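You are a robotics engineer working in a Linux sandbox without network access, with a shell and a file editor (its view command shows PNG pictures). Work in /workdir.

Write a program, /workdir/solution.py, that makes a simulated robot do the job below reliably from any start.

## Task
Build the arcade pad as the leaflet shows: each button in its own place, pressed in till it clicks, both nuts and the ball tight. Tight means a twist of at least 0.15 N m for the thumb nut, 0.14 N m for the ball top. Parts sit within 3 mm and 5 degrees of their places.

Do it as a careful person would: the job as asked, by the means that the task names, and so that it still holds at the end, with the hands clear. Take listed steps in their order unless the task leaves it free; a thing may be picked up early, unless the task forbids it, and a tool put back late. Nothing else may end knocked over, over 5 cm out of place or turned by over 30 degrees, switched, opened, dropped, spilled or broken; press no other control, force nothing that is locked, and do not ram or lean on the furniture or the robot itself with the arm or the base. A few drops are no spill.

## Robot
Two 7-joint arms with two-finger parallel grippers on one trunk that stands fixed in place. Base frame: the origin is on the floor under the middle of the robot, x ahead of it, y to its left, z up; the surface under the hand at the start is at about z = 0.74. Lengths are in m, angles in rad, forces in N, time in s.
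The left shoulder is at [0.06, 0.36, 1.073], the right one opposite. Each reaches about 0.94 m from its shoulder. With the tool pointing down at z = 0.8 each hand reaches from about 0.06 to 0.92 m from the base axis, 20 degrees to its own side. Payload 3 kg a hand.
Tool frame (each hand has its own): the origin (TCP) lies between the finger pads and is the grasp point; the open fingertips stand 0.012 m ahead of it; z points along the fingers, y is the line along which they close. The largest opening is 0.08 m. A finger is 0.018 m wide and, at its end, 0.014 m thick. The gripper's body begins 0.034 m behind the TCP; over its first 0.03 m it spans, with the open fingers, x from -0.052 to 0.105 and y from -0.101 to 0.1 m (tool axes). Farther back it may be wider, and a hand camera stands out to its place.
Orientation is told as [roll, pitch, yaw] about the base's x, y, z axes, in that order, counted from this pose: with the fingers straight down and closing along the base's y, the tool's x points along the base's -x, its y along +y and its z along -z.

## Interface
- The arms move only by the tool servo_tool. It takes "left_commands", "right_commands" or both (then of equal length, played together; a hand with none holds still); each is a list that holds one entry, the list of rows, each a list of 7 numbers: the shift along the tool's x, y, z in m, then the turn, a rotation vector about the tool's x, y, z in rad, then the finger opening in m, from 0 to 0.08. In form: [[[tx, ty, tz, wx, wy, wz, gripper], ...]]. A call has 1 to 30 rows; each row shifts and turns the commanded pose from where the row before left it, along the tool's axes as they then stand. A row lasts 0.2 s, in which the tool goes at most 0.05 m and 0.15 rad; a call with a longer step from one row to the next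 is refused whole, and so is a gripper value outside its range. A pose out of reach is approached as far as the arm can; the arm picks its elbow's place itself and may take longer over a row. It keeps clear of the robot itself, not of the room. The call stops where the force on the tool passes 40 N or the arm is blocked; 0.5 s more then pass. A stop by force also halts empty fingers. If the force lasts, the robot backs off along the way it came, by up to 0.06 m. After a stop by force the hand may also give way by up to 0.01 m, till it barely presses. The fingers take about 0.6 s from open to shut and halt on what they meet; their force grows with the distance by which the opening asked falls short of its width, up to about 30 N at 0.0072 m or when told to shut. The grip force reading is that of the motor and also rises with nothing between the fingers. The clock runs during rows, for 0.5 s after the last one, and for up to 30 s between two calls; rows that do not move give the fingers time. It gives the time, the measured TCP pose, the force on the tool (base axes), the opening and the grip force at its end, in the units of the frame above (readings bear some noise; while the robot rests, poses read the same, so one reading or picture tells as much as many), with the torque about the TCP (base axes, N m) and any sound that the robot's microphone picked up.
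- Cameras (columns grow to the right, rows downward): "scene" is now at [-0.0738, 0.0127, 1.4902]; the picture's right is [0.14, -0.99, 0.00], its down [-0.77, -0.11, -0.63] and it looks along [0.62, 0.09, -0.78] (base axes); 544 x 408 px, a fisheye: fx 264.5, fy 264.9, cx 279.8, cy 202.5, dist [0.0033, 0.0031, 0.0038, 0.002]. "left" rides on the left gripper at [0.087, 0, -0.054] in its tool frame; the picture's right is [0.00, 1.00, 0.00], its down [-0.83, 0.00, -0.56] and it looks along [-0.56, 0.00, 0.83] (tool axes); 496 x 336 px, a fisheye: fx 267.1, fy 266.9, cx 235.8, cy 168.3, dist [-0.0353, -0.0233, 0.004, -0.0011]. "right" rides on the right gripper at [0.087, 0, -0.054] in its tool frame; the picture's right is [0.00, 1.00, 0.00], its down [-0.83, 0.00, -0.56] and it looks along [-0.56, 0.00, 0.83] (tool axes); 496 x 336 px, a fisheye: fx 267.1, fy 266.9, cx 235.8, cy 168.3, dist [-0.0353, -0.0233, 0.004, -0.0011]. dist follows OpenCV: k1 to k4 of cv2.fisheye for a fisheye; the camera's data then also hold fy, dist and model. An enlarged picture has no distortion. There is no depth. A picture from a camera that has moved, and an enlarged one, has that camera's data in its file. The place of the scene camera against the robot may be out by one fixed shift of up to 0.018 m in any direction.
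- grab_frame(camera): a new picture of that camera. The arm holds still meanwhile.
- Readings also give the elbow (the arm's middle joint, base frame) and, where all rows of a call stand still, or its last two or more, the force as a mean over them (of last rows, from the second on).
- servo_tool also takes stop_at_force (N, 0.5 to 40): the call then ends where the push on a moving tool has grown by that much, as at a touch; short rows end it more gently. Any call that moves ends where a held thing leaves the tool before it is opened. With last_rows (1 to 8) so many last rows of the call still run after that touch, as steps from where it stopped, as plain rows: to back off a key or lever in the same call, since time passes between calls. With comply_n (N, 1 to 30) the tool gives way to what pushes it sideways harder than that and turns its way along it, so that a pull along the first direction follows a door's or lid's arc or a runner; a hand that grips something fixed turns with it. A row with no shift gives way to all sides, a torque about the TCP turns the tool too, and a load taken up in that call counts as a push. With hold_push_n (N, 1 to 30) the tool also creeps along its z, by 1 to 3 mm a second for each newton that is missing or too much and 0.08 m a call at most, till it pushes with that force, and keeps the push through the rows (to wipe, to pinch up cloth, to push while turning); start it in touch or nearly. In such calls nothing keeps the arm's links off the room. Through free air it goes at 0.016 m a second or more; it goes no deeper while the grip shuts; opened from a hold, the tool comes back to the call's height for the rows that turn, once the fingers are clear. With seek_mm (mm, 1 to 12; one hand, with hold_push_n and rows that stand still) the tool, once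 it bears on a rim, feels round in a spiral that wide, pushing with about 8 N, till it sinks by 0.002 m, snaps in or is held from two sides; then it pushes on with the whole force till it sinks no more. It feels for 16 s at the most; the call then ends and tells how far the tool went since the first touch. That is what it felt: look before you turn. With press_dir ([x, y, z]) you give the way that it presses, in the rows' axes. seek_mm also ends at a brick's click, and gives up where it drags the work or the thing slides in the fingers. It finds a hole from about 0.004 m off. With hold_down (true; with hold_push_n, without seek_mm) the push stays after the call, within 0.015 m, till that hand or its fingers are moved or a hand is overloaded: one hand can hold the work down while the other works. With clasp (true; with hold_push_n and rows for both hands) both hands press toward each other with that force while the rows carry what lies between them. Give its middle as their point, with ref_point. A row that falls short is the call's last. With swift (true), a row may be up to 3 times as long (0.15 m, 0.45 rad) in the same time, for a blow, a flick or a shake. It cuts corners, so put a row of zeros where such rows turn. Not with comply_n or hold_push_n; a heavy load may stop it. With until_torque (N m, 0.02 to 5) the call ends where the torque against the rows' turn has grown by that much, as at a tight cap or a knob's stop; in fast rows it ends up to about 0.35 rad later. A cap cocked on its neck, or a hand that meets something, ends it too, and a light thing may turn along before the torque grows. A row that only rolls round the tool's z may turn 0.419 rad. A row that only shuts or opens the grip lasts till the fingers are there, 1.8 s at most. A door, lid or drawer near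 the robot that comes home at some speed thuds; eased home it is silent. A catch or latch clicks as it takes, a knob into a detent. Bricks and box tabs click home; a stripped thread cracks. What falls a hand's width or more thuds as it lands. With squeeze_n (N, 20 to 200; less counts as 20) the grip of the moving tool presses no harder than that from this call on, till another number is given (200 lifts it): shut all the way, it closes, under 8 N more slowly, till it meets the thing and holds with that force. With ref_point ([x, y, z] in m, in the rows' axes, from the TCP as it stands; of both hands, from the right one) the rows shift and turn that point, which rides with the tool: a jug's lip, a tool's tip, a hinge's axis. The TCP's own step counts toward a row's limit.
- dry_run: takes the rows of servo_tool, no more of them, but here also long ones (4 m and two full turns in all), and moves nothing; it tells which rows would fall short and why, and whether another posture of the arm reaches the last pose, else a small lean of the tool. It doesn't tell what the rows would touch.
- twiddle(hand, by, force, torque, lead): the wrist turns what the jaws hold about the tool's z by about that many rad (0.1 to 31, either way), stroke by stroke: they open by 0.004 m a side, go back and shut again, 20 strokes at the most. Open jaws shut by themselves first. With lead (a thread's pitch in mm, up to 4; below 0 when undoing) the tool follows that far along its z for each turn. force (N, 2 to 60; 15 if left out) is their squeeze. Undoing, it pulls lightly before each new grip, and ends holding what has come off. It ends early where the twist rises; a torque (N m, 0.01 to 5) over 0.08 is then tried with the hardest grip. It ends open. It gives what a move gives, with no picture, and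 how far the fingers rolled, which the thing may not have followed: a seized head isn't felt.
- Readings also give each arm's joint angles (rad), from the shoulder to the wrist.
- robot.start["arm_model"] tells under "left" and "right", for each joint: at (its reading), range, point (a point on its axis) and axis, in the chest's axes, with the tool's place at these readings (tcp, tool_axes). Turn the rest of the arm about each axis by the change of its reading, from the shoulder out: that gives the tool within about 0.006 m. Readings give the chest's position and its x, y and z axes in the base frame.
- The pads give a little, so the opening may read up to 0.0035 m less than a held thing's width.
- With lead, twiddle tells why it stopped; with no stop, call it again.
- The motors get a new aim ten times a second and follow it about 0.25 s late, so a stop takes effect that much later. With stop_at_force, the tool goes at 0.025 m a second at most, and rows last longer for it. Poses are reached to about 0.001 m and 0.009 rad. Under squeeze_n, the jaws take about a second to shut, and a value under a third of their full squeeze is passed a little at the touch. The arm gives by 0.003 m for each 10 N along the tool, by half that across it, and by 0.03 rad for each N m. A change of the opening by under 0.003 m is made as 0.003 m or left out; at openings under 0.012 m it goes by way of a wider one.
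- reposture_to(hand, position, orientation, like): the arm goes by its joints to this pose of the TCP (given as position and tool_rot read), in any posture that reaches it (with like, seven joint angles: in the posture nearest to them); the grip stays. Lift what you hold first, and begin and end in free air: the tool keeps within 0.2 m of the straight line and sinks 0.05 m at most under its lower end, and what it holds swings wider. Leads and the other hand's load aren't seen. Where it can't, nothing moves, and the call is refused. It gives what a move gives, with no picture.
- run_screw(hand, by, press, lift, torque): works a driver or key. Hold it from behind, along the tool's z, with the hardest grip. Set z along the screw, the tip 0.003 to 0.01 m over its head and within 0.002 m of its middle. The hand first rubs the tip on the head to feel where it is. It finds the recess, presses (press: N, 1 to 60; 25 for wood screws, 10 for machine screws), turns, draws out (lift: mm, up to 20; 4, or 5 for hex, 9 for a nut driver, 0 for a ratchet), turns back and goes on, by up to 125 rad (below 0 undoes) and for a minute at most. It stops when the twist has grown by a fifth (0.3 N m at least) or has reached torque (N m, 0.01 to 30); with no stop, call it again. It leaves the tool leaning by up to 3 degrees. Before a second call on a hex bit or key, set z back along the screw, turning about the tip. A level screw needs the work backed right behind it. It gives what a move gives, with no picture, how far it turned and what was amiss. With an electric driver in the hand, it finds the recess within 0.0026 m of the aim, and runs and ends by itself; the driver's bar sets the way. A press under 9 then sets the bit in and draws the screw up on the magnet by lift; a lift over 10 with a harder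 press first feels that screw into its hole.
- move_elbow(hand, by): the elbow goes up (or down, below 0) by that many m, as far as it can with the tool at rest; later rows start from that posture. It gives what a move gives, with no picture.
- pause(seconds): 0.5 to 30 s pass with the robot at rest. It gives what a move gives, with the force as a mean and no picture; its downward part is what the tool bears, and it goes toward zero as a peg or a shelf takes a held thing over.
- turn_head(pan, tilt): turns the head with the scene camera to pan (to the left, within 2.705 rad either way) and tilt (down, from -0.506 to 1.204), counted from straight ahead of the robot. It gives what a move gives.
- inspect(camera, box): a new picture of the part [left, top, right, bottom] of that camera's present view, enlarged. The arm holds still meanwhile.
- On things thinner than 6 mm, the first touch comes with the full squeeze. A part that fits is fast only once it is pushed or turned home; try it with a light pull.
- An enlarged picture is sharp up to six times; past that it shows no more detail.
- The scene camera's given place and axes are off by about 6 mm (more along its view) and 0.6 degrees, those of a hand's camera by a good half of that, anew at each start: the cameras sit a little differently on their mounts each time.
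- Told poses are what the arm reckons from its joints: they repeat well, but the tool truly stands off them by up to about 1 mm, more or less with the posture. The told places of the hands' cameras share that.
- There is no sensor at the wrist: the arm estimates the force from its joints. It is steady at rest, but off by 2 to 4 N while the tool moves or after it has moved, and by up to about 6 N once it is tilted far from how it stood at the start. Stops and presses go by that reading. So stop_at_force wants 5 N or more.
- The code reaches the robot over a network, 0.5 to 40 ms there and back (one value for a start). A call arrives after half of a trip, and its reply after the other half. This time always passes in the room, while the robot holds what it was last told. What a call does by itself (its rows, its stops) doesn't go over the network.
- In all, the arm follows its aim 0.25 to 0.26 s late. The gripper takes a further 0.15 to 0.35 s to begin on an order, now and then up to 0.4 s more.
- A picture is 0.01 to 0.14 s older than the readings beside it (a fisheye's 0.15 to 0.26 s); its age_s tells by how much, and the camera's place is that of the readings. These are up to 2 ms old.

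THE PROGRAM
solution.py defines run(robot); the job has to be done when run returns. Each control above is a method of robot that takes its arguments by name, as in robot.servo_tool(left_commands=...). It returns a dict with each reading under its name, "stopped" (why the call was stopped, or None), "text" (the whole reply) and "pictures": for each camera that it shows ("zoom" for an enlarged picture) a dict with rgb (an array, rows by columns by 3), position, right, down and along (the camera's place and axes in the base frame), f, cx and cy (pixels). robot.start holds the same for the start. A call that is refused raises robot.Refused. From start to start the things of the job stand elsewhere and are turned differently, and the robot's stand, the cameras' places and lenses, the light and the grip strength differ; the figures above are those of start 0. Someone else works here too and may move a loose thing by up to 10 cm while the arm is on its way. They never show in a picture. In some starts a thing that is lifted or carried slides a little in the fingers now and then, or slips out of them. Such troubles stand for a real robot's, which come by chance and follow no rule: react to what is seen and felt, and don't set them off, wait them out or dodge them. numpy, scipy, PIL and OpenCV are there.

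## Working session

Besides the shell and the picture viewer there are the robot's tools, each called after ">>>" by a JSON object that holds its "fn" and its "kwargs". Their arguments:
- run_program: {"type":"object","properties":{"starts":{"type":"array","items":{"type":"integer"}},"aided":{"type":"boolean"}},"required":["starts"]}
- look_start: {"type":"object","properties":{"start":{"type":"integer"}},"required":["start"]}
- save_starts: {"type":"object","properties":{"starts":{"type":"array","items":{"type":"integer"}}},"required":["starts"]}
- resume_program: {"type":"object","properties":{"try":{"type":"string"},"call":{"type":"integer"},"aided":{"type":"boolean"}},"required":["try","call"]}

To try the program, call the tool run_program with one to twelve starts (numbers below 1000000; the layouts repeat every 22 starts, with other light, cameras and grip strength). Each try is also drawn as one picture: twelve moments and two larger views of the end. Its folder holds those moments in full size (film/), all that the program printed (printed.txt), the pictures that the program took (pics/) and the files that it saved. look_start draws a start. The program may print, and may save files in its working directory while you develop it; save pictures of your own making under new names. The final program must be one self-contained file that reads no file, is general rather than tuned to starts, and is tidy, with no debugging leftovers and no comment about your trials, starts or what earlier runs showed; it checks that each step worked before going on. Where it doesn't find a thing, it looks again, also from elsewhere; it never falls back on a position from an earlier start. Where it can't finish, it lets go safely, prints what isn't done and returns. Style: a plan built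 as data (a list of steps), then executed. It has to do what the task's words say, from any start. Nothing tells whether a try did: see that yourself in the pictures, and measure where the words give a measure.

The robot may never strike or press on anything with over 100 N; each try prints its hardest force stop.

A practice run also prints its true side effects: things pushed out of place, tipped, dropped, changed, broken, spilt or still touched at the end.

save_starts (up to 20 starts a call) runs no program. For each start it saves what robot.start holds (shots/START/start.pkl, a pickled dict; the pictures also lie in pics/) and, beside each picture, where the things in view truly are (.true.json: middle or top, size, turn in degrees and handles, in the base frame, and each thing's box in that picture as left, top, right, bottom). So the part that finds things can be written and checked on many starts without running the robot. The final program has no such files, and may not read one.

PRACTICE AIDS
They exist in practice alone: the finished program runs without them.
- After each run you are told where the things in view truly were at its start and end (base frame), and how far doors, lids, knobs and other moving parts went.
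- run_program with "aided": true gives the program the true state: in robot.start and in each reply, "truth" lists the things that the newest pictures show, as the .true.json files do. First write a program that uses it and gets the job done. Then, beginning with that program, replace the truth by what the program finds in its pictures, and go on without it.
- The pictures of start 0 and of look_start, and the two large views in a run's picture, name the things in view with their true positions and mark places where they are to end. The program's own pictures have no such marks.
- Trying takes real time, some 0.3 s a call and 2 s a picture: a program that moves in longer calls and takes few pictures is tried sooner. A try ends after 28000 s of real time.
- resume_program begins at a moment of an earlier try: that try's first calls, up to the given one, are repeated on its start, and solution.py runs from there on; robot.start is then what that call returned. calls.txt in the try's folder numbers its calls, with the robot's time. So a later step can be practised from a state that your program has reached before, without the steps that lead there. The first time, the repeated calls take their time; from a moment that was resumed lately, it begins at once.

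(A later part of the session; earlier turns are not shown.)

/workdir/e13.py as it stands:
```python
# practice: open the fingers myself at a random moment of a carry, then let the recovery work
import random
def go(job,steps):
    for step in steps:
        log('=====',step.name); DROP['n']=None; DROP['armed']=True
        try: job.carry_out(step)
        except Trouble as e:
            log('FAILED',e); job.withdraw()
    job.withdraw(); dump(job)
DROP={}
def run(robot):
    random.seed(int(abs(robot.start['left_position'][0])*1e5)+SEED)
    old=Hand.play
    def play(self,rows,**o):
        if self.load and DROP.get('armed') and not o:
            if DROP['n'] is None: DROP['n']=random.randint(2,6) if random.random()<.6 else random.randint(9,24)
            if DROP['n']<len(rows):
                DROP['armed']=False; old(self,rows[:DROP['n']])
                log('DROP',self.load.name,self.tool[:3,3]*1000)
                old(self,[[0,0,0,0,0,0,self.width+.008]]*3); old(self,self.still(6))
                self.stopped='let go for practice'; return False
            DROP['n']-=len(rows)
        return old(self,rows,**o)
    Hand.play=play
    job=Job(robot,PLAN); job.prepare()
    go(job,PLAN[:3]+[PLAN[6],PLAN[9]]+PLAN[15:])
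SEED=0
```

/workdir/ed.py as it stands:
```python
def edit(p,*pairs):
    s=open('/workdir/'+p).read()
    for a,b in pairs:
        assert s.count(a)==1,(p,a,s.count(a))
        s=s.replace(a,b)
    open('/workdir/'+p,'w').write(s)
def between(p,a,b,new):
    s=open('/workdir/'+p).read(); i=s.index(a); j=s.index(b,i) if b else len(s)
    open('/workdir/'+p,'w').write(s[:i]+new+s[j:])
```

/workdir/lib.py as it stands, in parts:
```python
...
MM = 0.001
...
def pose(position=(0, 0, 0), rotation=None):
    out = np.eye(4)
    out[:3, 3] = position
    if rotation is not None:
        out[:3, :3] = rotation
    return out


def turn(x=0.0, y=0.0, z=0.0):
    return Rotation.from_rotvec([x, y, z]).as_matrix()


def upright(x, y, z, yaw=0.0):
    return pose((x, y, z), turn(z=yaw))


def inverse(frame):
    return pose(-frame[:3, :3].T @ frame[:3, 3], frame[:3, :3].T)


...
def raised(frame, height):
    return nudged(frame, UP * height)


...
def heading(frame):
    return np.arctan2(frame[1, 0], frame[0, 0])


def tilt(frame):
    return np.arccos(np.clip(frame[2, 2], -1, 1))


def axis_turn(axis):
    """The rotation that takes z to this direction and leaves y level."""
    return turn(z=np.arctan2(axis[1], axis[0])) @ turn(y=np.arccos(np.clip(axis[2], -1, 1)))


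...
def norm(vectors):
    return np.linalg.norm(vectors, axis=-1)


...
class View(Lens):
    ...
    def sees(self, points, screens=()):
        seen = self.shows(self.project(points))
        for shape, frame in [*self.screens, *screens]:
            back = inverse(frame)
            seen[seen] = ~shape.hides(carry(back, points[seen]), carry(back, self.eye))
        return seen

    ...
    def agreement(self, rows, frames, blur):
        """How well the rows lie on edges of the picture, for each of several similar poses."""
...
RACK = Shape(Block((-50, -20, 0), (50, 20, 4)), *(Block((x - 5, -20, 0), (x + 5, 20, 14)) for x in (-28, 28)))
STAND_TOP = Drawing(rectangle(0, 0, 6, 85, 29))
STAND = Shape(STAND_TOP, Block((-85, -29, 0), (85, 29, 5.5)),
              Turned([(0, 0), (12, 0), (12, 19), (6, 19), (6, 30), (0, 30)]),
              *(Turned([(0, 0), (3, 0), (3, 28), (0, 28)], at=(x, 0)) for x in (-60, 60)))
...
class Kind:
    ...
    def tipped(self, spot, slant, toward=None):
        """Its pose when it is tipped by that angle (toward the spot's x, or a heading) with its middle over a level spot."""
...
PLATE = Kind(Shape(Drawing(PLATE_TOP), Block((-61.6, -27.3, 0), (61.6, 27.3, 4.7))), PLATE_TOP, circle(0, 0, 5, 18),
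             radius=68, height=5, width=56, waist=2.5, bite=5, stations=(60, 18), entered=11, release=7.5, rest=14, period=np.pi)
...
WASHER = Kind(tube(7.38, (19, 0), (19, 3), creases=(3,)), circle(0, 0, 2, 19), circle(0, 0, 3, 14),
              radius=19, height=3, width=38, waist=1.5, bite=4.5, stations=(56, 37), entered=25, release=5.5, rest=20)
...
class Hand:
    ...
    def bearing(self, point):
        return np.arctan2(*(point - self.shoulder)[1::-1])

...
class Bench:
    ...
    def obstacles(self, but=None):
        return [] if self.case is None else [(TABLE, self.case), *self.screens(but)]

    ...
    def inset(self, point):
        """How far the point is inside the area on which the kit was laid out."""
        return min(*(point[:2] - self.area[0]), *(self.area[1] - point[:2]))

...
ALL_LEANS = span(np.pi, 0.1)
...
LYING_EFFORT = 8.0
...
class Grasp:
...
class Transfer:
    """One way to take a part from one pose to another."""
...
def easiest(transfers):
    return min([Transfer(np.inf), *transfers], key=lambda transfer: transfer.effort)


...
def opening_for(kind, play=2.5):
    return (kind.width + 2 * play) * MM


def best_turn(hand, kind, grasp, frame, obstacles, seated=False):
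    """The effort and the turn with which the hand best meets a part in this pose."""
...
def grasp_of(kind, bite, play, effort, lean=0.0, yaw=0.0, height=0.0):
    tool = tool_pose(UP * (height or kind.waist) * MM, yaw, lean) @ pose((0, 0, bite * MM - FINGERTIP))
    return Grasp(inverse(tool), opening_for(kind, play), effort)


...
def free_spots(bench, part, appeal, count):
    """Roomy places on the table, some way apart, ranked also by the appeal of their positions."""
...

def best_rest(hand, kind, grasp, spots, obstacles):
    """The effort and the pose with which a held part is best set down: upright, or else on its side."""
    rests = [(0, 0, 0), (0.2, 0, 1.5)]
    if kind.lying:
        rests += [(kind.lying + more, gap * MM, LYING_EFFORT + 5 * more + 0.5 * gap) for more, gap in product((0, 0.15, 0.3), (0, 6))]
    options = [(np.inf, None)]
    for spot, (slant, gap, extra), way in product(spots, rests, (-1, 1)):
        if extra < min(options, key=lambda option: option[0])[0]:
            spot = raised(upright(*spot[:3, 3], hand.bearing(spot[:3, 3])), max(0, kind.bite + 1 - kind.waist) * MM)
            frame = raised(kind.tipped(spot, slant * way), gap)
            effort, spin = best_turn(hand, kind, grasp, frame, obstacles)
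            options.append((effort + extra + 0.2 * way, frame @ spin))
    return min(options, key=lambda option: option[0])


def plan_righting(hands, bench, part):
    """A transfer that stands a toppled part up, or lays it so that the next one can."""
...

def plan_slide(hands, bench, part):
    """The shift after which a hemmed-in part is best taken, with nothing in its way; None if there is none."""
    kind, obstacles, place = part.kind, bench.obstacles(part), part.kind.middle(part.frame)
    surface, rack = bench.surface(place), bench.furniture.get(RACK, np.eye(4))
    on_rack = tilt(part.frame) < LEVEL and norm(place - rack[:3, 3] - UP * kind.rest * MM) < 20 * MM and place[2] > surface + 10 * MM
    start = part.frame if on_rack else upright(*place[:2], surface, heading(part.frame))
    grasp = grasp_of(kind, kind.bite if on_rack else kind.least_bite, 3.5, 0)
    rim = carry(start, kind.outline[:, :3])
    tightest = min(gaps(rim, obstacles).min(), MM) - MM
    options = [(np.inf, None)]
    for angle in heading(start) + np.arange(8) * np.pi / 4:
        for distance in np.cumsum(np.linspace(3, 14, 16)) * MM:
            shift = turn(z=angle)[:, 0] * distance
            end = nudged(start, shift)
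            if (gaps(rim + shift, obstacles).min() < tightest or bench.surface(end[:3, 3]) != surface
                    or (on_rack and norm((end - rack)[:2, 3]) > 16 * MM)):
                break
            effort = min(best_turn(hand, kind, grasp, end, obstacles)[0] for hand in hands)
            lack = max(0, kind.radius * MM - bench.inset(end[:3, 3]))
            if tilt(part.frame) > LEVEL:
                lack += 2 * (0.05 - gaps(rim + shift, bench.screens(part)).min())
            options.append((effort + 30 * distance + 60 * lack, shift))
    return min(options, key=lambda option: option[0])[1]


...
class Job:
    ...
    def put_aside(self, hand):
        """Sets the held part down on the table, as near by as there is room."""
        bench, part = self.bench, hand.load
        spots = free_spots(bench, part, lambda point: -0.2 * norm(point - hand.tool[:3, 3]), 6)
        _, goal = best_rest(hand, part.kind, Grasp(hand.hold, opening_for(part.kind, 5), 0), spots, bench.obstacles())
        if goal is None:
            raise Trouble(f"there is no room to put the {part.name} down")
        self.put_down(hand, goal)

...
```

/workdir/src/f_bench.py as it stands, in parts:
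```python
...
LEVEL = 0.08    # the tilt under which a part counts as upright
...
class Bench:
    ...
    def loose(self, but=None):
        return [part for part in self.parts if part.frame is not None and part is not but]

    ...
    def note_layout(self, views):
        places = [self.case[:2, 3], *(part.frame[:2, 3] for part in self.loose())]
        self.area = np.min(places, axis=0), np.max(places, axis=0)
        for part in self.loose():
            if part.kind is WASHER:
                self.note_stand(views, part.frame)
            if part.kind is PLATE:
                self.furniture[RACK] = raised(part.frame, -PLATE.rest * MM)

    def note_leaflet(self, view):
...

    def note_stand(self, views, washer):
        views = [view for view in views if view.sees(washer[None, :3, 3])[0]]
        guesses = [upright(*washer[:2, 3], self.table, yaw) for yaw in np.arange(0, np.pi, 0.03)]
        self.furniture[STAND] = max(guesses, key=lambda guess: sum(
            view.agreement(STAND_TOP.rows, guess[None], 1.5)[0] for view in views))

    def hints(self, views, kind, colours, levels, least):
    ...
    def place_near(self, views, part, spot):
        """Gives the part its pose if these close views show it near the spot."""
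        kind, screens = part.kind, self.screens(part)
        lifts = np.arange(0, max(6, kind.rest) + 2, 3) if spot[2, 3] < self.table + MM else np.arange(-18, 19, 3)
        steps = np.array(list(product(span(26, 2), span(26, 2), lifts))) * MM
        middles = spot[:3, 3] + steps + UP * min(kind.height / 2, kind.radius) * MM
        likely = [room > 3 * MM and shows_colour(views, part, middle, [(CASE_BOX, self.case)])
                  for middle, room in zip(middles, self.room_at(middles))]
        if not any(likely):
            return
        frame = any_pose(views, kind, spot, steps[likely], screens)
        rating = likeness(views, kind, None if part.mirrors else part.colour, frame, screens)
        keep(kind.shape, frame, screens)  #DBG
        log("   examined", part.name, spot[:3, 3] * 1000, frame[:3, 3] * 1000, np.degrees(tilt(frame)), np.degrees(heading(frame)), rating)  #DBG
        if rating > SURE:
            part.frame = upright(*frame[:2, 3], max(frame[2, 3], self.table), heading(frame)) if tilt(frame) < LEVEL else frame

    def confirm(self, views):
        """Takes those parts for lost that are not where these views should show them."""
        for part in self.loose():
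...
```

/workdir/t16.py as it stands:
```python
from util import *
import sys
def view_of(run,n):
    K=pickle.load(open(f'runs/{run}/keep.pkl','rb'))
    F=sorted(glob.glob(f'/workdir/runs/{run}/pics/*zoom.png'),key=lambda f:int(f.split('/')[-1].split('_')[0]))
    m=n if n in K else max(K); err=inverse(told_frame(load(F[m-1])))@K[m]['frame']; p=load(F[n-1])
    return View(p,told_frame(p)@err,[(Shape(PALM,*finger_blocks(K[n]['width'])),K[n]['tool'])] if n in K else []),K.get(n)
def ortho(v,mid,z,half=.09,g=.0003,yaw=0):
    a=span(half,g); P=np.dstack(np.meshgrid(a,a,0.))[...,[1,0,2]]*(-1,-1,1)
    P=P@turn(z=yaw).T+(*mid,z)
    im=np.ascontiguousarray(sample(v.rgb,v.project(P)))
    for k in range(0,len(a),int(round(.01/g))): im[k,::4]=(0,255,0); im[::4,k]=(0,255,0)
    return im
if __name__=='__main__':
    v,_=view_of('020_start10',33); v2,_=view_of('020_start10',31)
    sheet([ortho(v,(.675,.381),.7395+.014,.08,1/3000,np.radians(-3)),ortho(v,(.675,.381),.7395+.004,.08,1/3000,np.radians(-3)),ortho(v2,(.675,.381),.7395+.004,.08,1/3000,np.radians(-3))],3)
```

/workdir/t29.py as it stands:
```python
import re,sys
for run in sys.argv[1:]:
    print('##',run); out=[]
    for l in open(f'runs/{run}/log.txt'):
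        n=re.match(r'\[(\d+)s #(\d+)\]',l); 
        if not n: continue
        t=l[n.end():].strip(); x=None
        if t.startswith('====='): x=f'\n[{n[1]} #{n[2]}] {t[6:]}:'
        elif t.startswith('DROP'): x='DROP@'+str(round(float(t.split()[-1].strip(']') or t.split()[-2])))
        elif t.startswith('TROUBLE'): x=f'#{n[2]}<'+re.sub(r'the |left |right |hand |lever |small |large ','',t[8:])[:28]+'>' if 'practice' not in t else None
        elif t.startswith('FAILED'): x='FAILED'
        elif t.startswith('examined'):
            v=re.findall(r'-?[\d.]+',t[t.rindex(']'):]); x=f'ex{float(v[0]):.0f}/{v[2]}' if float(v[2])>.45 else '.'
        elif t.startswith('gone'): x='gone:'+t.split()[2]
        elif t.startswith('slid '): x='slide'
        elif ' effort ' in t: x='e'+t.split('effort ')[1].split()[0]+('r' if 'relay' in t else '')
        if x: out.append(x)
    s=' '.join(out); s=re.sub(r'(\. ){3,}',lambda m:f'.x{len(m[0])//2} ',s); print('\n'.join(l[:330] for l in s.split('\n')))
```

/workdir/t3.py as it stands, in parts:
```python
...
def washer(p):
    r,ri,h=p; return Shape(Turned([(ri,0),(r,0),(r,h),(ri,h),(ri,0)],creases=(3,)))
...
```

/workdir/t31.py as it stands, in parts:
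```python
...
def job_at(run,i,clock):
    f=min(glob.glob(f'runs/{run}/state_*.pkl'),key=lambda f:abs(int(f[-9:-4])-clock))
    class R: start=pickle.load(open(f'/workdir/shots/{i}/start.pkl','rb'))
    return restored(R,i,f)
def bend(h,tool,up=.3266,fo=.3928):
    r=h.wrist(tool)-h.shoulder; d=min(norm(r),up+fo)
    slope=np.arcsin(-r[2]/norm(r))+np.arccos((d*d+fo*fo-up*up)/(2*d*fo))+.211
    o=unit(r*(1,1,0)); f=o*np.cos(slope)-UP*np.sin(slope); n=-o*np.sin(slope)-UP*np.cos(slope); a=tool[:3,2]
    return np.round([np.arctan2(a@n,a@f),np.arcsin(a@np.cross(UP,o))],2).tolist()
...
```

```bash
cd /workdir && cat > /tmp/p9.py <<'E'
from ed import *
edit('src/f_bench.py',
('''        for part in self.loose():
            if part.kind is WASHER:
                self.note_stand(views, part.frame)
            if part.kind is PLATE:
                self.furniture[RACK] = raised(part.frame, -PLATE.rest * MM)
''','''        for part in self.loose():
            self.note_support(views, part)
'''),
('''    def note_stand(self, views, washer):
        views = [view for view in views if view.sees(washer[None, :3, 3])[0]]
        guesses = [upright(*washer[:2, 3], self.table, yaw) for yaw in np.arange(0, np.pi, 0.03)]
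        self.furniture[STAND] = max(guesses, key=lambda guess: sum(
            view.agreement(STAND_TOP.rows, guess[None], 1.5)[0] for view in views))
''','''    def note_support(self, views, part):
        """Notes the washer's stand or the plate's rack, if the part rests on that."""
        foot = raised(part.frame, -part.kind.rest * MM)
        if tilt(foot) > LEVEL or abs(foot[2, 3] - self.table) > 3 * MM:
            return
        if part.kind is WASHER:
            views = [view for view in views if view.sees(part.frame[None, :3, 3])[0]]
            guesses = [upright(*foot[:2, 3], self.table, yaw) for yaw in np.arange(0, np.pi, 0.03)]
            self.furniture[STAND] = max(guesses, key=lambda guess: sum(
                view.agreement(STAND_TOP.rows, guess[None], 1.5)[0] for view in views))
        if part.kind is PLATE and norm((self.furniture.get(RACK, np.eye(4)) - foot)[:3, 3]) > 25 * MM:
            self.furniture[RACK] = foot
'''),
('''heading(frame)) if tilt(frame) < LEVEL else frame

    def confirm''','''heading(frame)) if tilt(frame) < LEVEL else frame
            self.note_support(views, part)

    def confirm'''))
E
PYTHONPATH=. python3 /tmp/p9.py; sh build.sh; cat t9.py | head -30; sed -i 's/^SEED=0/SEED=1; ATTEMPTS=3/' e13.py; sh mk.sh e13.py
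```

```text
from util import *
import time,sys
def kit():
    return [Part('lever unit',LEVER,'grey'),Part('lever plate',PLATE,'grey'),Part('thumb nut',NUT,'brass'),Part('thumb nut',NUT,'brass'),
     *[Part(f'small {c} pushbutton',SMALL_BUTTON,c) for c in ('white','white','orange')],*[Part(f'large {c} pushbutton',LARGE_BUTTON,c) for c in ('red','yellow','green','blue') for _ in (0,1)],
     Part('shaft sleeve',SLEEVE,'red'),Part('dust washer',WASHER,'black'),Part('ball top',BALL,'red')]
if __name__=='__main__':
  W={}
  for i in range(11):
    V,c=survey(i); t=time.time(); B=Bench(kit(),c); B.note_leaflet(V[8]); B.identify(V[:8])
    w=[p for p in B.parts if p.kind is WASHER][0]; B.note_stand(V[:8],w.frame)
    err=[min(norm(p.frame[:2,3]-t['centre'][:2])*1000 if p.frame is not None else 999 for p in B.parts if p.name==t['name']) for t in T[i]]
    S=B.scores; r,cc=linear_sum_assignment(S,maximize=True); 
    print(i,round(time.time()-t),'missing',[p.name for p in B.parts if p.frame is None],'err',np.max(err).round(1),'low',[(B.parts[a].name[:11],float(round(S[a,b],2))) for a,b in zip(r,cc) if S[a,b]<.62])
    W[i]=dict(case=c,leaflet=B.furniture[LEAFLET],stand=B.furniture[STAND],frames=[p.frame for p in B.parts])
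```

>>> {"fn": "run_program", "kwargs": {"starts": [1,4,6,8,9,2]}}

```text
start 1: the program ran to its end; ended at 1742 s after 736 calls; force stops 0; side effects: ap ball on the floor; picture: runs/037_start1/film.png
truly, at the start (base frame, m): lever unit middle [0.52, 0.28, 0.774], turned 33.0 degrees; lever plate middle [0.732, 0.275, 0.756], turned -77.0 degrees; shaft sleeve middle [0.531, 0.43, 0.759], turned 10.0 degrees; dust washer middle [0.721, 0.373, 0.761], turned -89.0 degrees; thumb nut middle [0.488, 0.109, 0.748], turned -141.0 degrees; thumb nut middle [0.805, 0.161, 0.748], turned 77.0 degrees; ball top middle [0.549, 0.375, 0.756], turned -8.0 degrees; large red pushbutton middle [0.632, -0.211, 0.755], turned 129.0 degrees; large red pushbutton middle [0.511, -0.322, 0.755], turned 52.0 degrees; large yellow pushbutton middle [0.871, -0.175, 0.755], turned -136.0 degrees; large yellow pushbutton middle [0.677, -0.282, 0.755], turned -140.0 degrees; large green pushbutton middle [0.765, -0.424, 0.755], turned 127.0 degrees; large green pushbutton middle [0.934, -0.259, 0.755], turned 88.0 degrees; large blue pushbutton middle [0.809, 0.005, 0.755], turned -12.0 degrees; large blue pushbutton middle [0.532, -0.244, 0.755], turned -22.0 degrees; small white pushbutton middle [0.681, -0.369, 0.755], turned -139.0 degrees
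truly, at the end (base frame, m): lever unit middle [0.664, 0.116, 0.806], turned 0.0 degrees; lever plate middle [0.664, 0.115, 0.794], turned -90.0 degrees; shaft sleeve middle [0.664, 0.115, 0.811], turned -142.0 degrees; dust washer middle [0.664, 0.115, 0.798], turned -112.0 degrees; thumb nut middle [0.711, 0.116, 0.805], turned 34.0 degrees; ball top middle [-0.132, 0.393, 0.018], turned -103.0 degrees; large red pushbutton middle [0.632, -0.211, 0.755], turned 129.0 degrees; large red pushbutton middle [0.511, -0.322, 0.755], turned 52.0 degrees; large yellow pushbutton middle [0.871, -0.175, 0.755], turned -136.0 degrees; large yellow pushbutton middle [0.643, -0.024, 0.787], turned -117.0 degrees; large green pushbutton middle [0.765, -0.424, 0.755], turned 127.0 degrees; large green pushbutton middle [0.934, -0.259, 0.755], turned 88.0 degrees; large blue pushbutton middle [0.809, 0.005, 0.755], turned -12.0 degrees; large blue pushbutton middle [0.532, -0.244, 0.755], turned -22.0 degrees; small white pushbutton middle [0.681, -0.369, 0.755], turned -139.0 degrees; small white pushbutton middle [0.518, -0.066, 0.755], turned 47.0 degrees

start 4: the program ran to its end; ended at 1621 s after 567 calls; force stops 0; side effects: none; picture: runs/037_start4/film.png
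truly, at the start (base frame, m): lever unit middle [0.543, 0.254, 0.774], turned -6.0 degrees; lever plate middle [0.774, 0.405, 0.756], turned -100.0 degrees; shaft sleeve middle [0.779, 0.502, 0.759], turned 106.0 degrees; dust washer middle [0.692, 0.563, 0.761], turned -87.0 degrees; thumb nut middle [0.556, 0.102, 0.748], turned -93.0 degrees; thumb nut middle [0.872, 0.481, 0.748], turned -102.0 degrees; ball top middle [0.866, 0.274, 0.756], turned 4.0 degrees; large red pushbutton middle [0.676, -0.043, 0.755], turned -12.0 degrees; large red pushbutton middle [0.583, 0.002, 0.755], turned 110.0 degrees; large yellow pushbutton middle [0.492, 0.103, 0.755], turned -48.0 degrees; large yellow pushbutton middle [0.715, -0.134, 0.755], turned 174.0 degrees; large green pushbutton middle [0.631, -0.146, 0.755], turned -164.0 degrees; large green pushbutton middle [0.829, -0.174, 0.755], turned -51.0 degrees; large blue pushbutton middle [0.605, -0.224, 0.755], turned -10.0 degrees; large blue pushbutton middle [0.869, 0.097, 0.755], turned 126.0 degrees; small white pushbutton middle [0.604, -0.071, 0.755], turned -11.0 degrees
truly, at the end (base frame, m): lever unit middle [0.714, 0.265, 0.806], turned 2.0 degrees; lever plate middle [0.715, 0.265, 0.794], turned -90.0 degrees; shaft sleeve middle [0.714, 0.264, 0.811], turned 89.0 degrees; dust washer middle [0.714, 0.264, 0.798], turned -113.0 degrees; thumb nut middle [0.761, 0.265, 0.805], turned 58.0 degrees; thumb nut middle [0.872, 0.481, 0.748], turned -102.0 degrees; ball top middle [0.714, 0.265, 0.848], turned 114.0 degrees; large red pushbutton middle [0.676, -0.043, 0.755], turned -12.0 degrees; large red pushbutton middle [0.583, 0.002, 0.755], turned 110.0 degrees; large yellow pushbutton middle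 [0.692, 0.125, 0.787], turned -38.0 degrees; large yellow pushbutton middle [0.715, -0.134, 0.755], turned 174.0 degrees; large green pushbutton middle [0.631, -0.146, 0.755], turned -164.0 degrees; large green pushbutton middle [0.829, -0.173, 0.755], turned -52.0 degrees; large blue pushbutton middle [0.605, -0.224, 0.755], turned -10.0 degrees; large blue pushbutton middle [0.869, 0.097, 0.755], turned 126.0 degrees; small white pushbutton middle [0.604, -0.071, 0.755], turned -11.0 degrees

start 6: the program ran to its end; ended at 2827 s after 1060 calls; force stops 0; side effects: none; picture: runs/037_start6/film.png
truly, at the start (base frame, m): lever unit middle [0.804, 0.248, 0.774], turned 123.0 degrees; lever plate middle [0.682, 0.252, 0.756], turned -70.0 degrees; shaft sleeve middle [0.547, 0.31, 0.759], turned 87.0 degrees; dust washer middle [0.655, 0.382, 0.761], turned -93.0 degrees; thumb nut middle [0.544, 0.254, 0.748], turned 32.0 degrees; thumb nut middle [0.479, 0.321, 0.748], turned -177.0 degrees; ball top middle [0.828, 0.345, 0.756], turned 40.0 degrees; large red pushbutton middle [0.513, -0.119, 0.755], turned -13.0 degrees; large red pushbutton middle [0.534, -0.175, 0.755], turned -175.0 degrees; large yellow pushbutton middle [0.527, -0.011, 0.755], turned 56.0 degrees; large yellow pushbutton middle [0.511, -0.33, 0.755], turned -78.0 degrees; large green pushbutton middle [0.624, -0.277, 0.755], turned 154.0 degrees; large green pushbutton middle [0.679, -0.2, 0.755], turned 146.0 degrees; large blue pushbutton middle [0.874, -0.346, 0.755], turned 157.0 degrees; large blue pushbutton middle [0.78, -0.337, 0.755], turned 104.0 degrees; small white pushbutton middle [0.541, -0.449, 0.755], turned 136.0 degrees
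truly, at the end (base frame, m): lever unit middle [0.664, 0.115, 0.806], turned 92.0 degrees; lever plate middle [0.664, 0.115, 0.794], turned -90.0 degrees; shaft sleeve middle [0.655, -0.404, 0.747], turned 87.0 degrees; dust washer middle [0.665, 0.115, 0.798], turned -21.0 degrees; thumb nut middle [0.544, 0.254, 0.748], turned 32.0 degrees; thumb nut middle [0.711, 0.115, 0.805], turned 164.0 degrees; ball top middle [0.664, 0.115, 0.848], turned 125.0 degrees; large red pushbutton middle [0.513, -0.119, 0.755], turned -13.0 degrees; large red pushbutton middle [0.534, -0.175, 0.755], turned -175.0 degrees; large yellow pushbutton middle [0.643, -0.025, 0.787], turned 79.0 degrees; large yellow pushbutton middle [0.543, -0.409, 0.756], turned -8.0 degrees; large green pushbutton middle [0.624, -0.277, 0.755], turned 154.0 degrees; large green pushbutton middle [0.679, -0.2, 0.755], turned 146.0 degrees; large blue pushbutton middle [0.874, -0.346, 0.755], turned 157.0 degrees; large blue pushbutton middle [0.78, -0.337, 0.755], turned 104.0 degrees; small white pushbutton middle [0.542, -0.452, 0.755], turned 133.0 degrees

start 8: the program ran to its end; ended at 2128 s after 750 calls; force stops 0; side effects: none; picture: runs/037_start8/film.png
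truly, at the start (base frame, m): lever unit middle [0.918, 0.476, 0.774], turned 79.0 degrees; lever plate middle [0.622, 0.348, 0.756], turned -101.0 degrees; shaft sleeve middle [0.72, 0.384, 0.759], turned 22.0 degrees; dust washer middle [0.626, 0.455, 0.761], turned -94.0 degrees; thumb nut middle [0.589, 0.526, 0.748], turned 27.0 degrees; thumb nut middle [0.502, 0.588, 0.748], turned -1.0 degrees; ball top middle [0.741, 0.337, 0.756], turned -166.0 degrees; large red pushbutton middle [0.555, -0.166, 0.755], turned 75.0 degrees; large red pushbutton middle [0.9, -0.141, 0.755], turned -93.0 degrees; large yellow pushbutton middle [0.494, -0.197, 0.755], turned 90.0 degrees; large yellow pushbutton middle [0.743, -0.302, 0.755], turned -35.0 degrees; large green pushbutton middle [0.495, 0.023, 0.755], turned -102.0 degrees; large green pushbutton middle [0.757, -0.185, 0.755], turned -179.0 degrees; large blue pushbutton middle [0.826, -0.226, 0.755], turned -168.0 degrees; large blue pushbutton middle [0.677, -0.096, 0.755], turned 67.0 degrees; small white pushbutton middle [0.734, -0.094, 0.755], turned -23.0 degrees
truly, at the end (base frame, m): lever unit middle [0.665, 0.216, 0.806], turned 91.0 degrees; lever plate middle [0.666, 0.215, 0.794], turned 90.0 degrees; shaft sleeve middle [0.665, 0.215, 0.811], turned -139.0 degrees; dust washer middle [0.665, 0.215, 0.798], turned -118.0 degrees; thumb nut middle [0.712, 0.216, 0.805], turned -65.0 degrees; thumb nut middle [0.512, 0.578, 0.751], turned 50.0 degrees; ball top middle [0.665, 0.216, 0.848], turned -83.0 degrees; large red pushbutton middle [0.555, -0.162, 0.755], turned 73.0 degrees; large red pushbutton middle [0.9, -0.141, 0.755], turned -93.0 degrees; large yellow pushbutton middle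 [0.512, -0.223, 0.756], turned 21.0 degrees; large yellow pushbutton middle [0.643, 0.076, 0.787], turned -5.0 degrees; large green pushbutton middle [0.495, 0.023, 0.755], turned -102.0 degrees; large green pushbutton middle [0.757, -0.185, 0.755], turned -179.0 degrees; large blue pushbutton middle [0.826, -0.226, 0.755], turned -168.0 degrees; large blue pushbutton middle [0.677, -0.096, 0.755], turned 67.0 degrees; small white pushbutton middle [0.734, -0.094, 0.755], turned -23.0 degrees

start 9: the program ran to its end; ended at 1662 s after 539 calls; force stops 0; side effects: none; picture: runs/037_start9/film.png
truly, at the start (base frame, m): lever unit middle [0.51, 0.309, 0.774], turned -22.0 degrees; lever plate middle [0.669, 0.358, 0.756], turned -101.0 degrees; shaft sleeve middle [0.484, 0.377, 0.759], turned 130.0 degrees; dust washer middle [0.691, 0.463, 0.761], turned -100.0 degrees; thumb nut middle [0.472, 0.516, 0.748], turned -109.0 degrees; thumb nut middle [0.69, 0.561, 0.748], turned 68.0 degrees; ball top middle [0.829, 0.396, 0.756], turned -33.0 degrees; large red pushbutton middle [0.668, -0.188, 0.755], turned -27.0 degrees; large red pushbutton middle [0.499, 0.111, 0.755], turned 129.0 degrees; large yellow pushbutton middle [0.804, -0.057, 0.755], turned -137.0 degrees; large yellow pushbutton middle [0.788, -0.19, 0.755], turned 134.0 degrees; large green pushbutton middle [0.514, 0.041, 0.755], turned -36.0 degrees; large green pushbutton middle [0.685, -0.36, 0.755], turned -93.0 degrees; large blue pushbutton middle [0.493, -0.116, 0.755], turned 121.0 degrees; large blue pushbutton middle [0.57, -0.212, 0.755], turned 123.0 degrees; small white pushbutton middle [0.553, -0.147, 0.755], turned 110.0 degrees
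truly, at the end (base frame, m): lever unit middle [0.662, 0.214, 0.806], turned 2.0 degrees; lever plate middle [0.663, 0.215, 0.794], turned -89.0 degrees; shaft sleeve middle [0.663, 0.214, 0.811], turned 167.0 degrees; dust washer middle [0.662, 0.214, 0.798], turned -123.0 degrees; thumb nut middle [0.485, 0.484, 0.75], turned -100.0 degrees; thumb nut middle [0.709, 0.214, 0.805], turned 28.0 degrees; ball top middle [0.662, 0.214, 0.848], turned -47.0 degrees; large red pushbutton middle [0.668, -0.188, 0.755], turned -27.0 degrees; large red pushbutton middle [0.499, 0.111, 0.755], turned 129.0 degrees; large yellow pushbutton middle [0.804, -0.057, 0.755], turned -137.0 degrees; large yellow pushbutton middle [0.641, 0.074, 0.787], turned 159.0 degrees; large green pushbutton middle [0.514, 0.041, 0.755], turned -36.0 degrees; large green pushbutton middle [0.685, -0.36, 0.755], turned -93.0 degrees; large blue pushbutton middle [0.492, -0.117, 0.755], turned 122.0 degrees; large blue pushbutton middle [0.57, -0.212, 0.755], turned 123.0 degrees; small white pushbutton middle [0.553, -0.147, 0.755], turned 110.0 degrees

start 2: the program ran to its end; ended at 12461 s after 4905 calls; force stops 0; side effects: none; picture: runs/037_start2/film.png
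truly, at the start (base frame, m): lever unit middle [0.555, 0.154, 0.774], turned 18.0 degrees; lever plate middle [0.774, 0.254, 0.756], turned -112.0 degrees; shaft sleeve middle [0.549, 0.298, 0.759], turned 1.0 degrees; dust washer middle [0.725, 0.361, 0.761], turned -91.0 degrees; thumb nut middle [0.84, 0.456, 0.748], turned 46.0 degrees; thumb nut middle [0.577, 0.499, 0.748], turned -47.0 degrees; ball top middle [0.628, 0.439, 0.756], turned 40.0 degrees; large red pushbutton middle [0.527, 0.033, 0.755], turned -67.0 degrees; large red pushbutton middle [0.81, -0.337, 0.755], turned -172.0 degrees; large yellow pushbutton middle [0.663, -0.266, 0.755], turned 104.0 degrees; large yellow pushbutton middle [0.75, -0.221, 0.755], turned -76.0 degrees; large green pushbutton middle [0.639, -0.415, 0.755], turned -33.0 degrees; large green pushbutton middle [0.928, -0.174, 0.755], turned -154.0 degrees; large blue pushbutton middle [0.85, -0.151, 0.755], turned 15.0 degrees; large blue pushbutton middle [0.562, -0.067, 0.755], turned 93.0 degrees; small white pushbutton middle [0.55, -0.158, 0.755], turned 174.0 degrees
truly, at the end (base frame, m):
```

```bash
cd /workdir && python3 t29.py 037_start1 037_start4 037_start6 037_start8 037_start9 037_start2 2>&1 | cut -c1-300
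```

```text
## 037_start1

[99 #20] lever unit: e0.11 DROP@824 ex0/0.89 e0.11 
[221 #33] lever plate: e3.0 DROP@824 ex1/0.98 e3.15 
[320 #46] thumb nut: e1.25 DROP@879 ex0/0.69 e2.94 #63<thumb nut is not in its plac> 
[767 #73] small orange button: e0.49 DROP@787 ex0/0.93 e0.48 
[885 #88] large yellow button: e0.48 DROP@832 
[938 #95] shaft sleeve: e1.28 DROP@830 ex90/0.98 e8.76r ex0/0.97 e1.3 
[1127 #113] dust washer: e2.93 DROP@804 ex0/0.97 e2.9 
[1230 #126] ball top: e0.66 DROP@878 #163<ball top is not to be seen> #199<ball top is not to be seen> FAILED
## 037_start4

[95 #20] lever unit: e0.11 DROP@818 ex0/0.87 e0.1 
[207 #32] lever plate: e2.82 DROP@793 ex0/0.94 e2.95 
[302 #45] thumb nut: e1.25 DROP@879 ex2/0.79 e2.26 
[681 #66] small orange button: e2.08 #67<orange button is not between> ex0/0.9 e2.1 DROP@841 ex84/0.76 e9.28r ex84/0.78 e3.42r #84<stopped in row 6 (hand): hel> FAILED 
[962 #84] large yellow button: e0.47 DROP@797 ex83/0.79 ex0/0.93 e0.48 
[1128 #104] shaft sleeve: e1.32 DROP@793 ex0/0.96 e1.33 
[1237 #117] dust washer: e2.87 DROP@809 ex0/0.96 e2.86 
[1338 #130] ball top: e4.86r DROP@855 ex0/0.97 e0.67
## 037_start6

[99 #20] lever unit: e0.19 DROP@811 ex0/0.86 e0.23 
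[212 #32] lever plate: e3.02 DROP@784 ex1/0.92 e3.06 
[311 #45] thumb nut: e1.24 DROP@805 ex0/0.81 e1.19 
[570 #62] small orange button: e0.5 DROP@786 ex0/0.96 e0.48 
[685 #77] large yellow button: e0.48 DROP@842 ex83/0.85 e0.63 
[805 #94] shaft sleeve: e1.25 DROP@808 ex90/0.93 e12.54r ex90/0.92 e7.78r ex0/0.92 e1.26 #111<stopped in row 4 (hand): hel> ex90/0.96 e11.79r ex89/0.97 e11.61r ex90/0.97 e11.74r ex90/0.98 e11.58r ex90/0.97 e11.61r ex90/0.95 e11.58r ex90/0.97 e11.48r ex90/0.98 e11.57r ex90/0.98 e11.55r ex90/0.97 #161
[1806 #161] dust washer: e2.82 DROP@818 ex0/0.93 e6.99 
[1918 #174] ball top: e0.83 DROP@793 ex0/0.87 e0.64 #197<ball top does not go in> ex55/0.91 e2.18r ex117/0.93 e8.56r ex156/0.92 e11.78r ex156/0.97 e10.42r ex156/0.92 e11.39r ex114/0.94 e8.48r ex101/0.92 e8.47r ex85/0.92 e5.88r ex0/0.91 e0.73
## 037_start8

[105 #20] lever unit: e3.11r DROP@908 ex0/0.91 e3.13r e0.15 #29<stopped in row 5 (hand): hel> ex0/0.78 e0.15 
[353 #41] lever plate: e2.76 DROP@793 ex13/0.9 slide ex14/0.86 slide ex14/0.87 slide ex3/0.95 e5.6 
[584 #63] thumb nut: e1.17 DROP@818 ex38/0.57 . . ex90/0.79 e1.23 
[1173 #99] small orange button: e0.6 DROP@826 ex82/0.73 e4.31r ex0/0.95 e0.61 
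[1383 #119] large yellow button: e0.5 DROP@791 ex83/0.8 e0.51 
[1519 #136] shaft sleeve: e1.29 DROP@830 ex90/0.98 e12.61r ex90/0.98 e9.69r ex0/0.97 e1.2 
[1772 #159] dust washer: e2.85 DROP@828 ex21/0.95 e4.3 
[1872 #172] ball top: e0.94 DROP@818 ex0/0.96 e0.87
## 037_start9

[105 #20] lever unit: e0.12 DROP@877 
[160 #25] lever plate: e2.78 DROP@883 
[193 #30] thumb nut: e1.17 DROP@878 ex49/0.87 e1.21 
[684 #53] small orange button: e0.67 #54<orange button has been moved> ex0/0.89 e1.25 DROP@825 ex83/0.82 e2.48r ex0/0.91 e0.62 
[952 #79] large yellow button: e0.57 DROP@825 ex0/0.92 e0.58 
[1077 #94] shaft sleeve: e1.2 DROP@889 ex89/0.96 e11.68r ex90/0.94 e9.77r ex0/0.94 e1.2 
[1353 #117] dust washer: e2.86 DROP@828 ex0/0.94 e2.83 
[1455 #130] ball top: e0.95 DROP@878
## 037_start2

[99 #20] lever unit: e0.12 DROP@878 .x30 #147<unit is not to be seen> .x30 #273<unit is not to be seen> FAILED 
[2305 #273] lever plate: e1.87 #274<stopped in row 5 (hand): hel> .x15 ex18/0.81 #342<no can bring plate to its pl> .x15 #405<no can bring plate to its pl> FAILED 
[3441 #405] thumb nut: e0.97 DROP@847 .x15 ex177/0.77 e1.66 
[4252 #487] small orange button: e0.62 DROP@806 .x15 ex83/0.81 e2.25r ex0/0.91 e0.61 
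[5016 #570] large yellow button: e0.49 DROP@842 .x15 ex177/0.75 e0.58 
[5671 #648] shaft sleeve: e0.09 DROP@808 .x15 ex91/0.96 e13.09r ex90/0.92 e6.68r ex0/0.93 e1.08 #728<stopped in row 4 (hand): hel> .x15 ex0/0.95 e1.08 #803<shaft sleeve is not in its p> FAILED 
[7075 #803] dust washer: e0.83 DROP@860 .x38 #995<dust washer is not to be see> .x37 #1186<dust washer is not to be see> FAILED 
[10137 #1186] ball top: e0.93 DROP@818 .x28 ex0/0.89 e0.84 #1325<ball top is not in its place> gone:red .x26 ex0/0.61 e0.6 #1465<ball top is not in its place> FAILED
```

```bash
cd /workdir; grep -a "held thing" runs/0{19,20,28,29,37}*/log.txt | grep -a TROUBLE | cut -c1-120; sed -n '/===== shaft sleeve/,/===== dust/p' runs/037_start6/log.txt | grep -a "effort\|examined\|TROUBLE\|down" | cut -c1-140 | sed -n '1,22p'
```

```text
runs/020_start10/log.txt:[222s #30] TROUBLE the left hand stopped in row 6 (left hand): the held thing left the tool; th
runs/020_start5/log.txt:[683s #70] TROUBLE the right hand stopped in row 6 (right hand): the held thing left the tool; t
runs/029_start5/log.txt:[332s #47] TROUBLE the left hand stopped in row 5 (left hand): the held thing left the tool; the
runs/037_start2/log.txt:[2327s #274] TROUBLE the left hand stopped in row 5 (left hand): the held thing left the tool; t
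runs/037_start2/log.txt:[6441s #728] TROUBLE the right hand stopped in row 4 (right hand): the held thing left the tool;
runs/037_start4/log.txt:[950s #84] TROUBLE the left hand stopped in row 6 (left hand): the held thing left the tool; the
runs/037_start6/log.txt:[1062s #111] TROUBLE the left hand stopped in row 4 (left hand): the held thing left the tool; t
runs/037_start8/log.txt:[252s #29] TROUBLE the left hand stopped in row 5 (left hand): the held thing left the tool; the
[805s #94] shaft sleeve left effort 1.25 lean 0.0 from [0.55 0.31] 
[833s #95] TROUBLE the left hand let go for practice
[868s #100]    examined shaft sleeve [535.47 295.73 739.57] [540.75 313.35 745.39] 89.97 -104.58 0.93
[868s #100] shaft sleeve left effort 12.54 lean 1.6 from [0.54 0.31] relay
[926s #102]    down [ 0.66  0.04 -0.2   0.07  0.77 -1.1 ] 90.0
[945s #105]    examined shaft sleeve [655.49 311.31 739.57] [636.6  313.19 746.95] 90.45 175.11 0.92
[945s #105] shaft sleeve left effort 7.78 lean 1.1 from [0.64 0.31] relay
[1006s #107]    down [ 2.36  0.15  0.26  1.29 -1.21 -1.37] 0.0
[1030s #110]    examined shaft sleeve [517.19  11.4  739.57] [516.78  12.42 739.31] 0.0 -141.7 0.92
[1030s #110] shaft sleeve left effort 1.26 lean 0.0 from [0.52 0.01] 
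[1062s #111] TROUBLE the left hand stopped in row 4 (left hand): the held thing left the tool; the commanded pose is now the measured one
[1104s #116]    examined shaft sleeve [475.43  -7.5  739.57] [456.96 -15.64 746.77] 89.96 24.8 0.96
[1104s #116] shaft sleeve right effort 11.79 lean -1.6 from [ 0.46 -0.02] relay
[1165s #118]    down [ 1.04 -1.2   0.43 -7.84  2.53 -0.67] 90.0
[1190s #121]    examined shaft sleeve [ 655.86 -399.94  739.57] [ 673.67 -401.57  746.27] 89.44 176.01 0.97
[1190s #121] shaft sleeve right effort 11.61 lean 1.6 from [ 0.67 -0.4 ] relay
[1245s #123]    down [ 0.55  0.35  0.59  1.86 -2.66 -2.44] 90.0
[1264s #126]    examined shaft sleeve [ 655.38 -398.35  739.57] [ 674.37 -404.26  746.08] 89.92 175.92 0.97
[1264s #126] shaft sleeve right effort 11.74 lean 1.6 from [ 0.67 -0.4 ] relay
[1320s #128]    down [ 1.17  0.83 -0.05  1.67 -5.33  4.79] 90.0
[1339s #131]    examined shaft sleeve [ 655.99 -398.    739.57] [ 673.9  -401.47  746.47] 89.72 177.0 0.98
[1339s #131] shaft sleeve right effort 11.58 lean 1.6 from [ 0.67 -0.4 ] relay
```

```bash
cd /workdir && cat > t35.py <<'E'
from t31 import *
import time
def show(J,p,t):
    if t.part is None: print('none'); return
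    h=t.hand; a=t.source@inverse(t.grasp.hold); b=t.spot@inverse(t.grasp.hold)
    print(round(t.effort,2),h.name,'take',a[:3,2].round(2),bend(h,a),'put',b[:3,3].round(2),b[:3,2].round(2),bend(h,b),'tilt',round(np.degrees(tilt(t.spot))))
if __name__=='__main__':
  J=job_at('037_start6',6,1062); p=J.bench.parts[15]
  for LE in (8,100):
    lib.LYING_EFFORT=LE
    for f in (pose((.6737,-.4016,.7463),axis_turn(turn(z=np.radians(176))[:,0])),pose((.457,-.0156,.7465),axis_turn(turn(z=np.radians(24.8))[:,0]))):
      p.frame=f; t0=time.time(); show(J,p,plan_righting(J.hands,J.bench,p)); print(round(time.time()-t0))
E
python3 t35.py
```

```text
11.67 right take [-0.03  0.   -1.  ] [0.5, 0.0] put [ 0.65 -0.4   0.75] [-0.03  0.   -1.  ] [0.5, -0.0] tilt 90
22
11.88 right take [ 0.03  0.01 -1.  ] [0.33, -0.01] put [ 0.65 -0.4   0.75] [-0.03  0.   -1.  ] [0.5, 0.0] tilt 90
42
103.67 right take [-0.03  0.   -1.  ] [0.5, 0.0] put [ 0.65 -0.4   0.75] [-0.03  0.   -1.  ] [0.5, -0.0] tilt 90
22
103.88 right take [ 0.03  0.01 -1.  ] [0.33, -0.01] put [ 0.65 -0.4   0.75] [-0.03  0.   -1.  ] [0.5, 0.0] tilt 90
41
```

```bash
cd /workdir && cat > t36.py <<'E'
from t35 import *
J=job_at('037_start6',6,1062); B=J.bench; p=B.parts[15]; kind=p.kind; h=J.hands[0]; ob=B.obstacles(p)
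p.frame=pose((.6737,-.4016,.7463),axis_turn(turn(z=np.radians(176))[:,0]))
spots=free_spots(B,p,lambda point:(min(0.05,B.inset(point))-abs(norm(point-h.shoulder)-0.68))/2,6); print([s[:2,3].round(2).tolist() for s in spots])
for bite,play in ((3.5,4),(1.8,3.5)):
  for lean in (-1.3,-1.2,-1.1,-1,-.9,-.6,-.5,-.4,.4,.5,.6,.9,1,1.1,1.2,1.3):
    g=grasp_of(kind,bite,play,0,lean,height=kind.waist); a=best_turn(h,kind,g,p.frame,ob)[0]
    b=[best_turn(h,kind,g,s,ob)[0] for s in spots]
    if a<99 or min(b)<99: print(bite,lean,round(a,1),np.round(b,1))
E
python3 t36.py
```

```text
[[0.5, 0.04], [0.65, -0.4], [0.65, -0.35], [0.51, -0.01], [0.6, -0.2], [0.5, 0.09]]
3.5 -1.3 2.7 [inf inf inf inf inf inf]
3.5 -0.6 inf [0.3 0.3 0.3 0.3 0.3 0.3]
3.5 -0.5 inf [0.1 0.1 0.1 0.1 0.1 0.1]
3.5 -0.4 inf [0.1 0.1 0.1 0.1 0.1 0.1]
3.5 0.4 inf [0.2 0.  0.  0.2 0.1 0.2]
3.5 0.5 inf [0.2 0.  0.  0.2 0.2 0.2]
3.5 0.6 inf [0.2 0.1 0.1 0.2 0.3 0.2]
3.5 0.9 inf [0.2 0.1 0.2 0.2 inf 0.2]
3.5 1 inf [0.3 0.3 0.4 0.3 inf 0.3]
3.5 1.1 inf [1.  1.  1.2 1.  inf 1. ]
3.5 1.3 3.8 [inf inf inf inf inf inf]
1.8 -1.3 1.9 [inf inf inf inf inf inf]
1.8 -1.2 3.4 [inf inf inf inf inf inf]
1.8 -1.1 5.1 [inf inf inf inf inf inf]
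1.8 -0.6 inf [0.2 0.2 0.2 0.2 0.3 0.2]
1.8 -0.5 inf [0.1 0.1 0.1 0.1 0.1 0.1]
1.8 -0.4 inf [0.1 0.1 0.1 0.1 0.1 0.1]
1.8 0.4 inf [0.2 0.  0.  0.2 0.1 0.2]
1.8 0.5 inf [0.2 0.  0.  0.2 0.2 0.2]
1.8 0.6 inf [0.2 0.1 0.  0.2 0.3 0.2]
1.8 0.9 inf [0.2 0.1 0.2 0.2 inf 0.2]
1.8 1 inf [0.3 0.2 0.3 0.3 inf 0.3]
1.8 1.1 inf [0.9 0.9 1.  0.9 inf 0.9]
1.8 1.3 2.6 [inf inf inf inf inf inf]
```

```bash
cd /workdir && cat > /tmp/p10.py <<'E'
from ed import *
between('src/g_plan.py','def best_rest(','def plan_slide(','''def rests(hand, kind, spots, obstacles):
    """The poses in which a part may be set down, upright or on its side, each with the effort that it leaves to do."""
    righting = [grasp_of(kind, kind.least_bite, 3.5, 0, lean) for lean in (1.1, -0.55)]
    options = []
    for spot, quarter in product(spots, range(4)):
        spot = upright(*spot[:3, 3], hand.bearing(spot[:3, 3]) + quarter * np.pi / 2)
        spot = raised(spot, max(0, kind.bite + 1 - kind.waist) * MM)
        options += [(0, spot)] * (quarter == 0) + [(1.5, kind.tipped(spot, 0.2))]
        if kind.lying:
            later = min(10, *(best_turn(hand, kind, grasp, kind.tipped(spot, kind.lying), obstacles)[0] for grasp in righting))
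            options += [(LYING_EFFORT + later + 5 * more + 0.5 * gap, raised(kind.tipped(spot, kind.lying + more), gap * MM))
                        for more, gap in product((0, 0.15, 0.3), (0, 6))]
    return sorted(options, key=lambda option: option[0])


def best_rest(hand, kind, grasp, options, obstacles, limit=np.inf):
    """The effort and the pose with which a held part is best set down, if that effort is under the limit."""
    best = np.inf, None
    for later, frame in options:
        if later < min(limit, best[0]):
            effort, spin = best_turn(hand, kind, grasp, frame, obstacles)
            best = min(best, (effort + later, frame @ spin), key=lambda option: option[0])
    return best


def plan_righting(hands, bench, part):
    """A transfer that stands a toppled part up, or lays it so that the next one can."""
    kind, obstacles, best = part.kind, bench.obstacles(part), Transfer(np.inf)
    height = kind.hub if tilt(part.frame) > 2 else kind.waist
    for hand in hands:
        spots = free_spots(bench, part, lambda point: (min(0.05, bench.inset(point)) - abs(norm(point - hand.shoulder) - 0.68)) / 2, 3)
        options = rests(hand, kind, spots, obstacles)
        for (bite, play, effort), lean in product(((6, 6, 0), (3.5, 4, 1), (kind.least_bite, 3.5, 4)), ALL_LEANS):
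            grasp = grasp_of(kind, bite, play, effort, lean, height=height)
            taking, spin = best_turn(hand, kind, grasp, part.frame, obstacles)
            if effort + taking < best.effort:
                putting, goal = best_rest(hand, kind, grasp, options, obstacles, best.effort - effort - taking)
                best = easiest([best, Transfer(effort + taking + putting, hand, part, grasp, part.frame @ spin, np.eye(4), goal)])
    return best


''')
edit('src/h_job.py',
('''        _, goal = best_rest(hand, part.kind, Grasp(hand.hold, opening_for(part.kind, 5), 0), spots, bench.obstacles())
''','''        grasp, obstacles = Grasp(hand.hold, opening_for(part.kind, 5), 0), bench.obstacles()
        _, goal = best_rest(hand, part.kind, grasp, rests(hand, part.kind, spots, obstacles), obstacles)
'''))
E
PYTHONPATH=. python3 /tmp/p10.py; sh build.sh; grep -c "def plan_slide" lib.py; sed -i 's/for LE in (8,100)/for LE in (8,)/' t35.py; echo "  p.frame=plan_righting(J.hands,J.bench,p).spot; p.frame=pose(p.frame[:3,3],axis_turn(p.frame[:3,2])); show(J,p,plan_righting(J.hands,J.bench,p))" >> t35.py; python3 t35.py; sed -n '/===== ball/,$p' runs/037_start6/log.txt | grep -a "hole\|examined\|TROUBLE\| in (" | cut -c1-130 | head -18
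```

```text
1
7.32 right take [ 0.27 -0.02 -0.96] [0.02, -0.0] put [0.5  0.05 0.77] [ 0.66 -0.6  -0.45] [0.83, -1.05] tilt 11
6
14.39 right take [ 0.03  0.01 -1.  ] [0.33, -0.01] put [ 0.66 -0.4   0.75] [ 0.03 -0.   -1.  ] [0.44, 0.0] tilt 90
13
6.14 right take [-0.27  0.02 -0.96] [0.91, -0.0] put [0.5  0.05 0.77] [ 0.66 -0.6  -0.45] [0.83, -1.05] tilt 11
[1937s #175] TROUBLE the left hand let go for practice
[1971s #180]    hole 0.96 [-0.02 -0.99  0.15] 16.01
[1971s #180]    examined ball top [807.72 341.21 739.57] [807.88 341.33 739.88] 0.0 0.0 0.87
[2001s #185]    in (0, 0) 9.65 [ 2.6 -1.3 -0.4] 
[2006s #187]    in (1.2, 0) 10.19 [ 2.2 -0.2 -0.6] 
[2011s #189]    in (-1.2, 0) 9.88 [ 2.  -0.9  0.6] 
[2017s #191]    in (0, 1.2) 9.61 [ 1.9 -2.6 -0.1] 
[2022s #193]    in (0, -1.2) 9.84 [ 1.9 -1.2  0.7] 
[2027s #195]    in (2.2, 0) 10.16 [ 1.9 -1.4 -0.5] 
[2032s #197]    in (-2.2, 0) 9.36 [ 1.7 -0.4  0.4] 
[2034s #197] TROUBLE the ball top does not go in
[2067s #201]    hole 0.95 [ 0.74  0.62 -0.27] 16.35
[2067s #201]    examined ball top [495.68 162.09 739.57] [496.17 148.89 746.91] 55.01 91.01 0.91
[2142s #206]    hole 0.69 [ 0.86 -0.23  0.46] 16.16
[2142s #206]    examined ball top [505.63  11.25 739.57] [506.56   6.94 762.92] 117.28 -15.16 0.93
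[2231s #211]    hole 0.57 [0.38 0.15 0.91] 17.59
[2231s #211]    examined ball top [ 665.7  -337.55  739.57] [ 651.33 -332.02  771.49] 155.9 21.18 0.92
[2285s #216]    hole 0.58 [ 0.41 -0.08  0.91] 17.18
```

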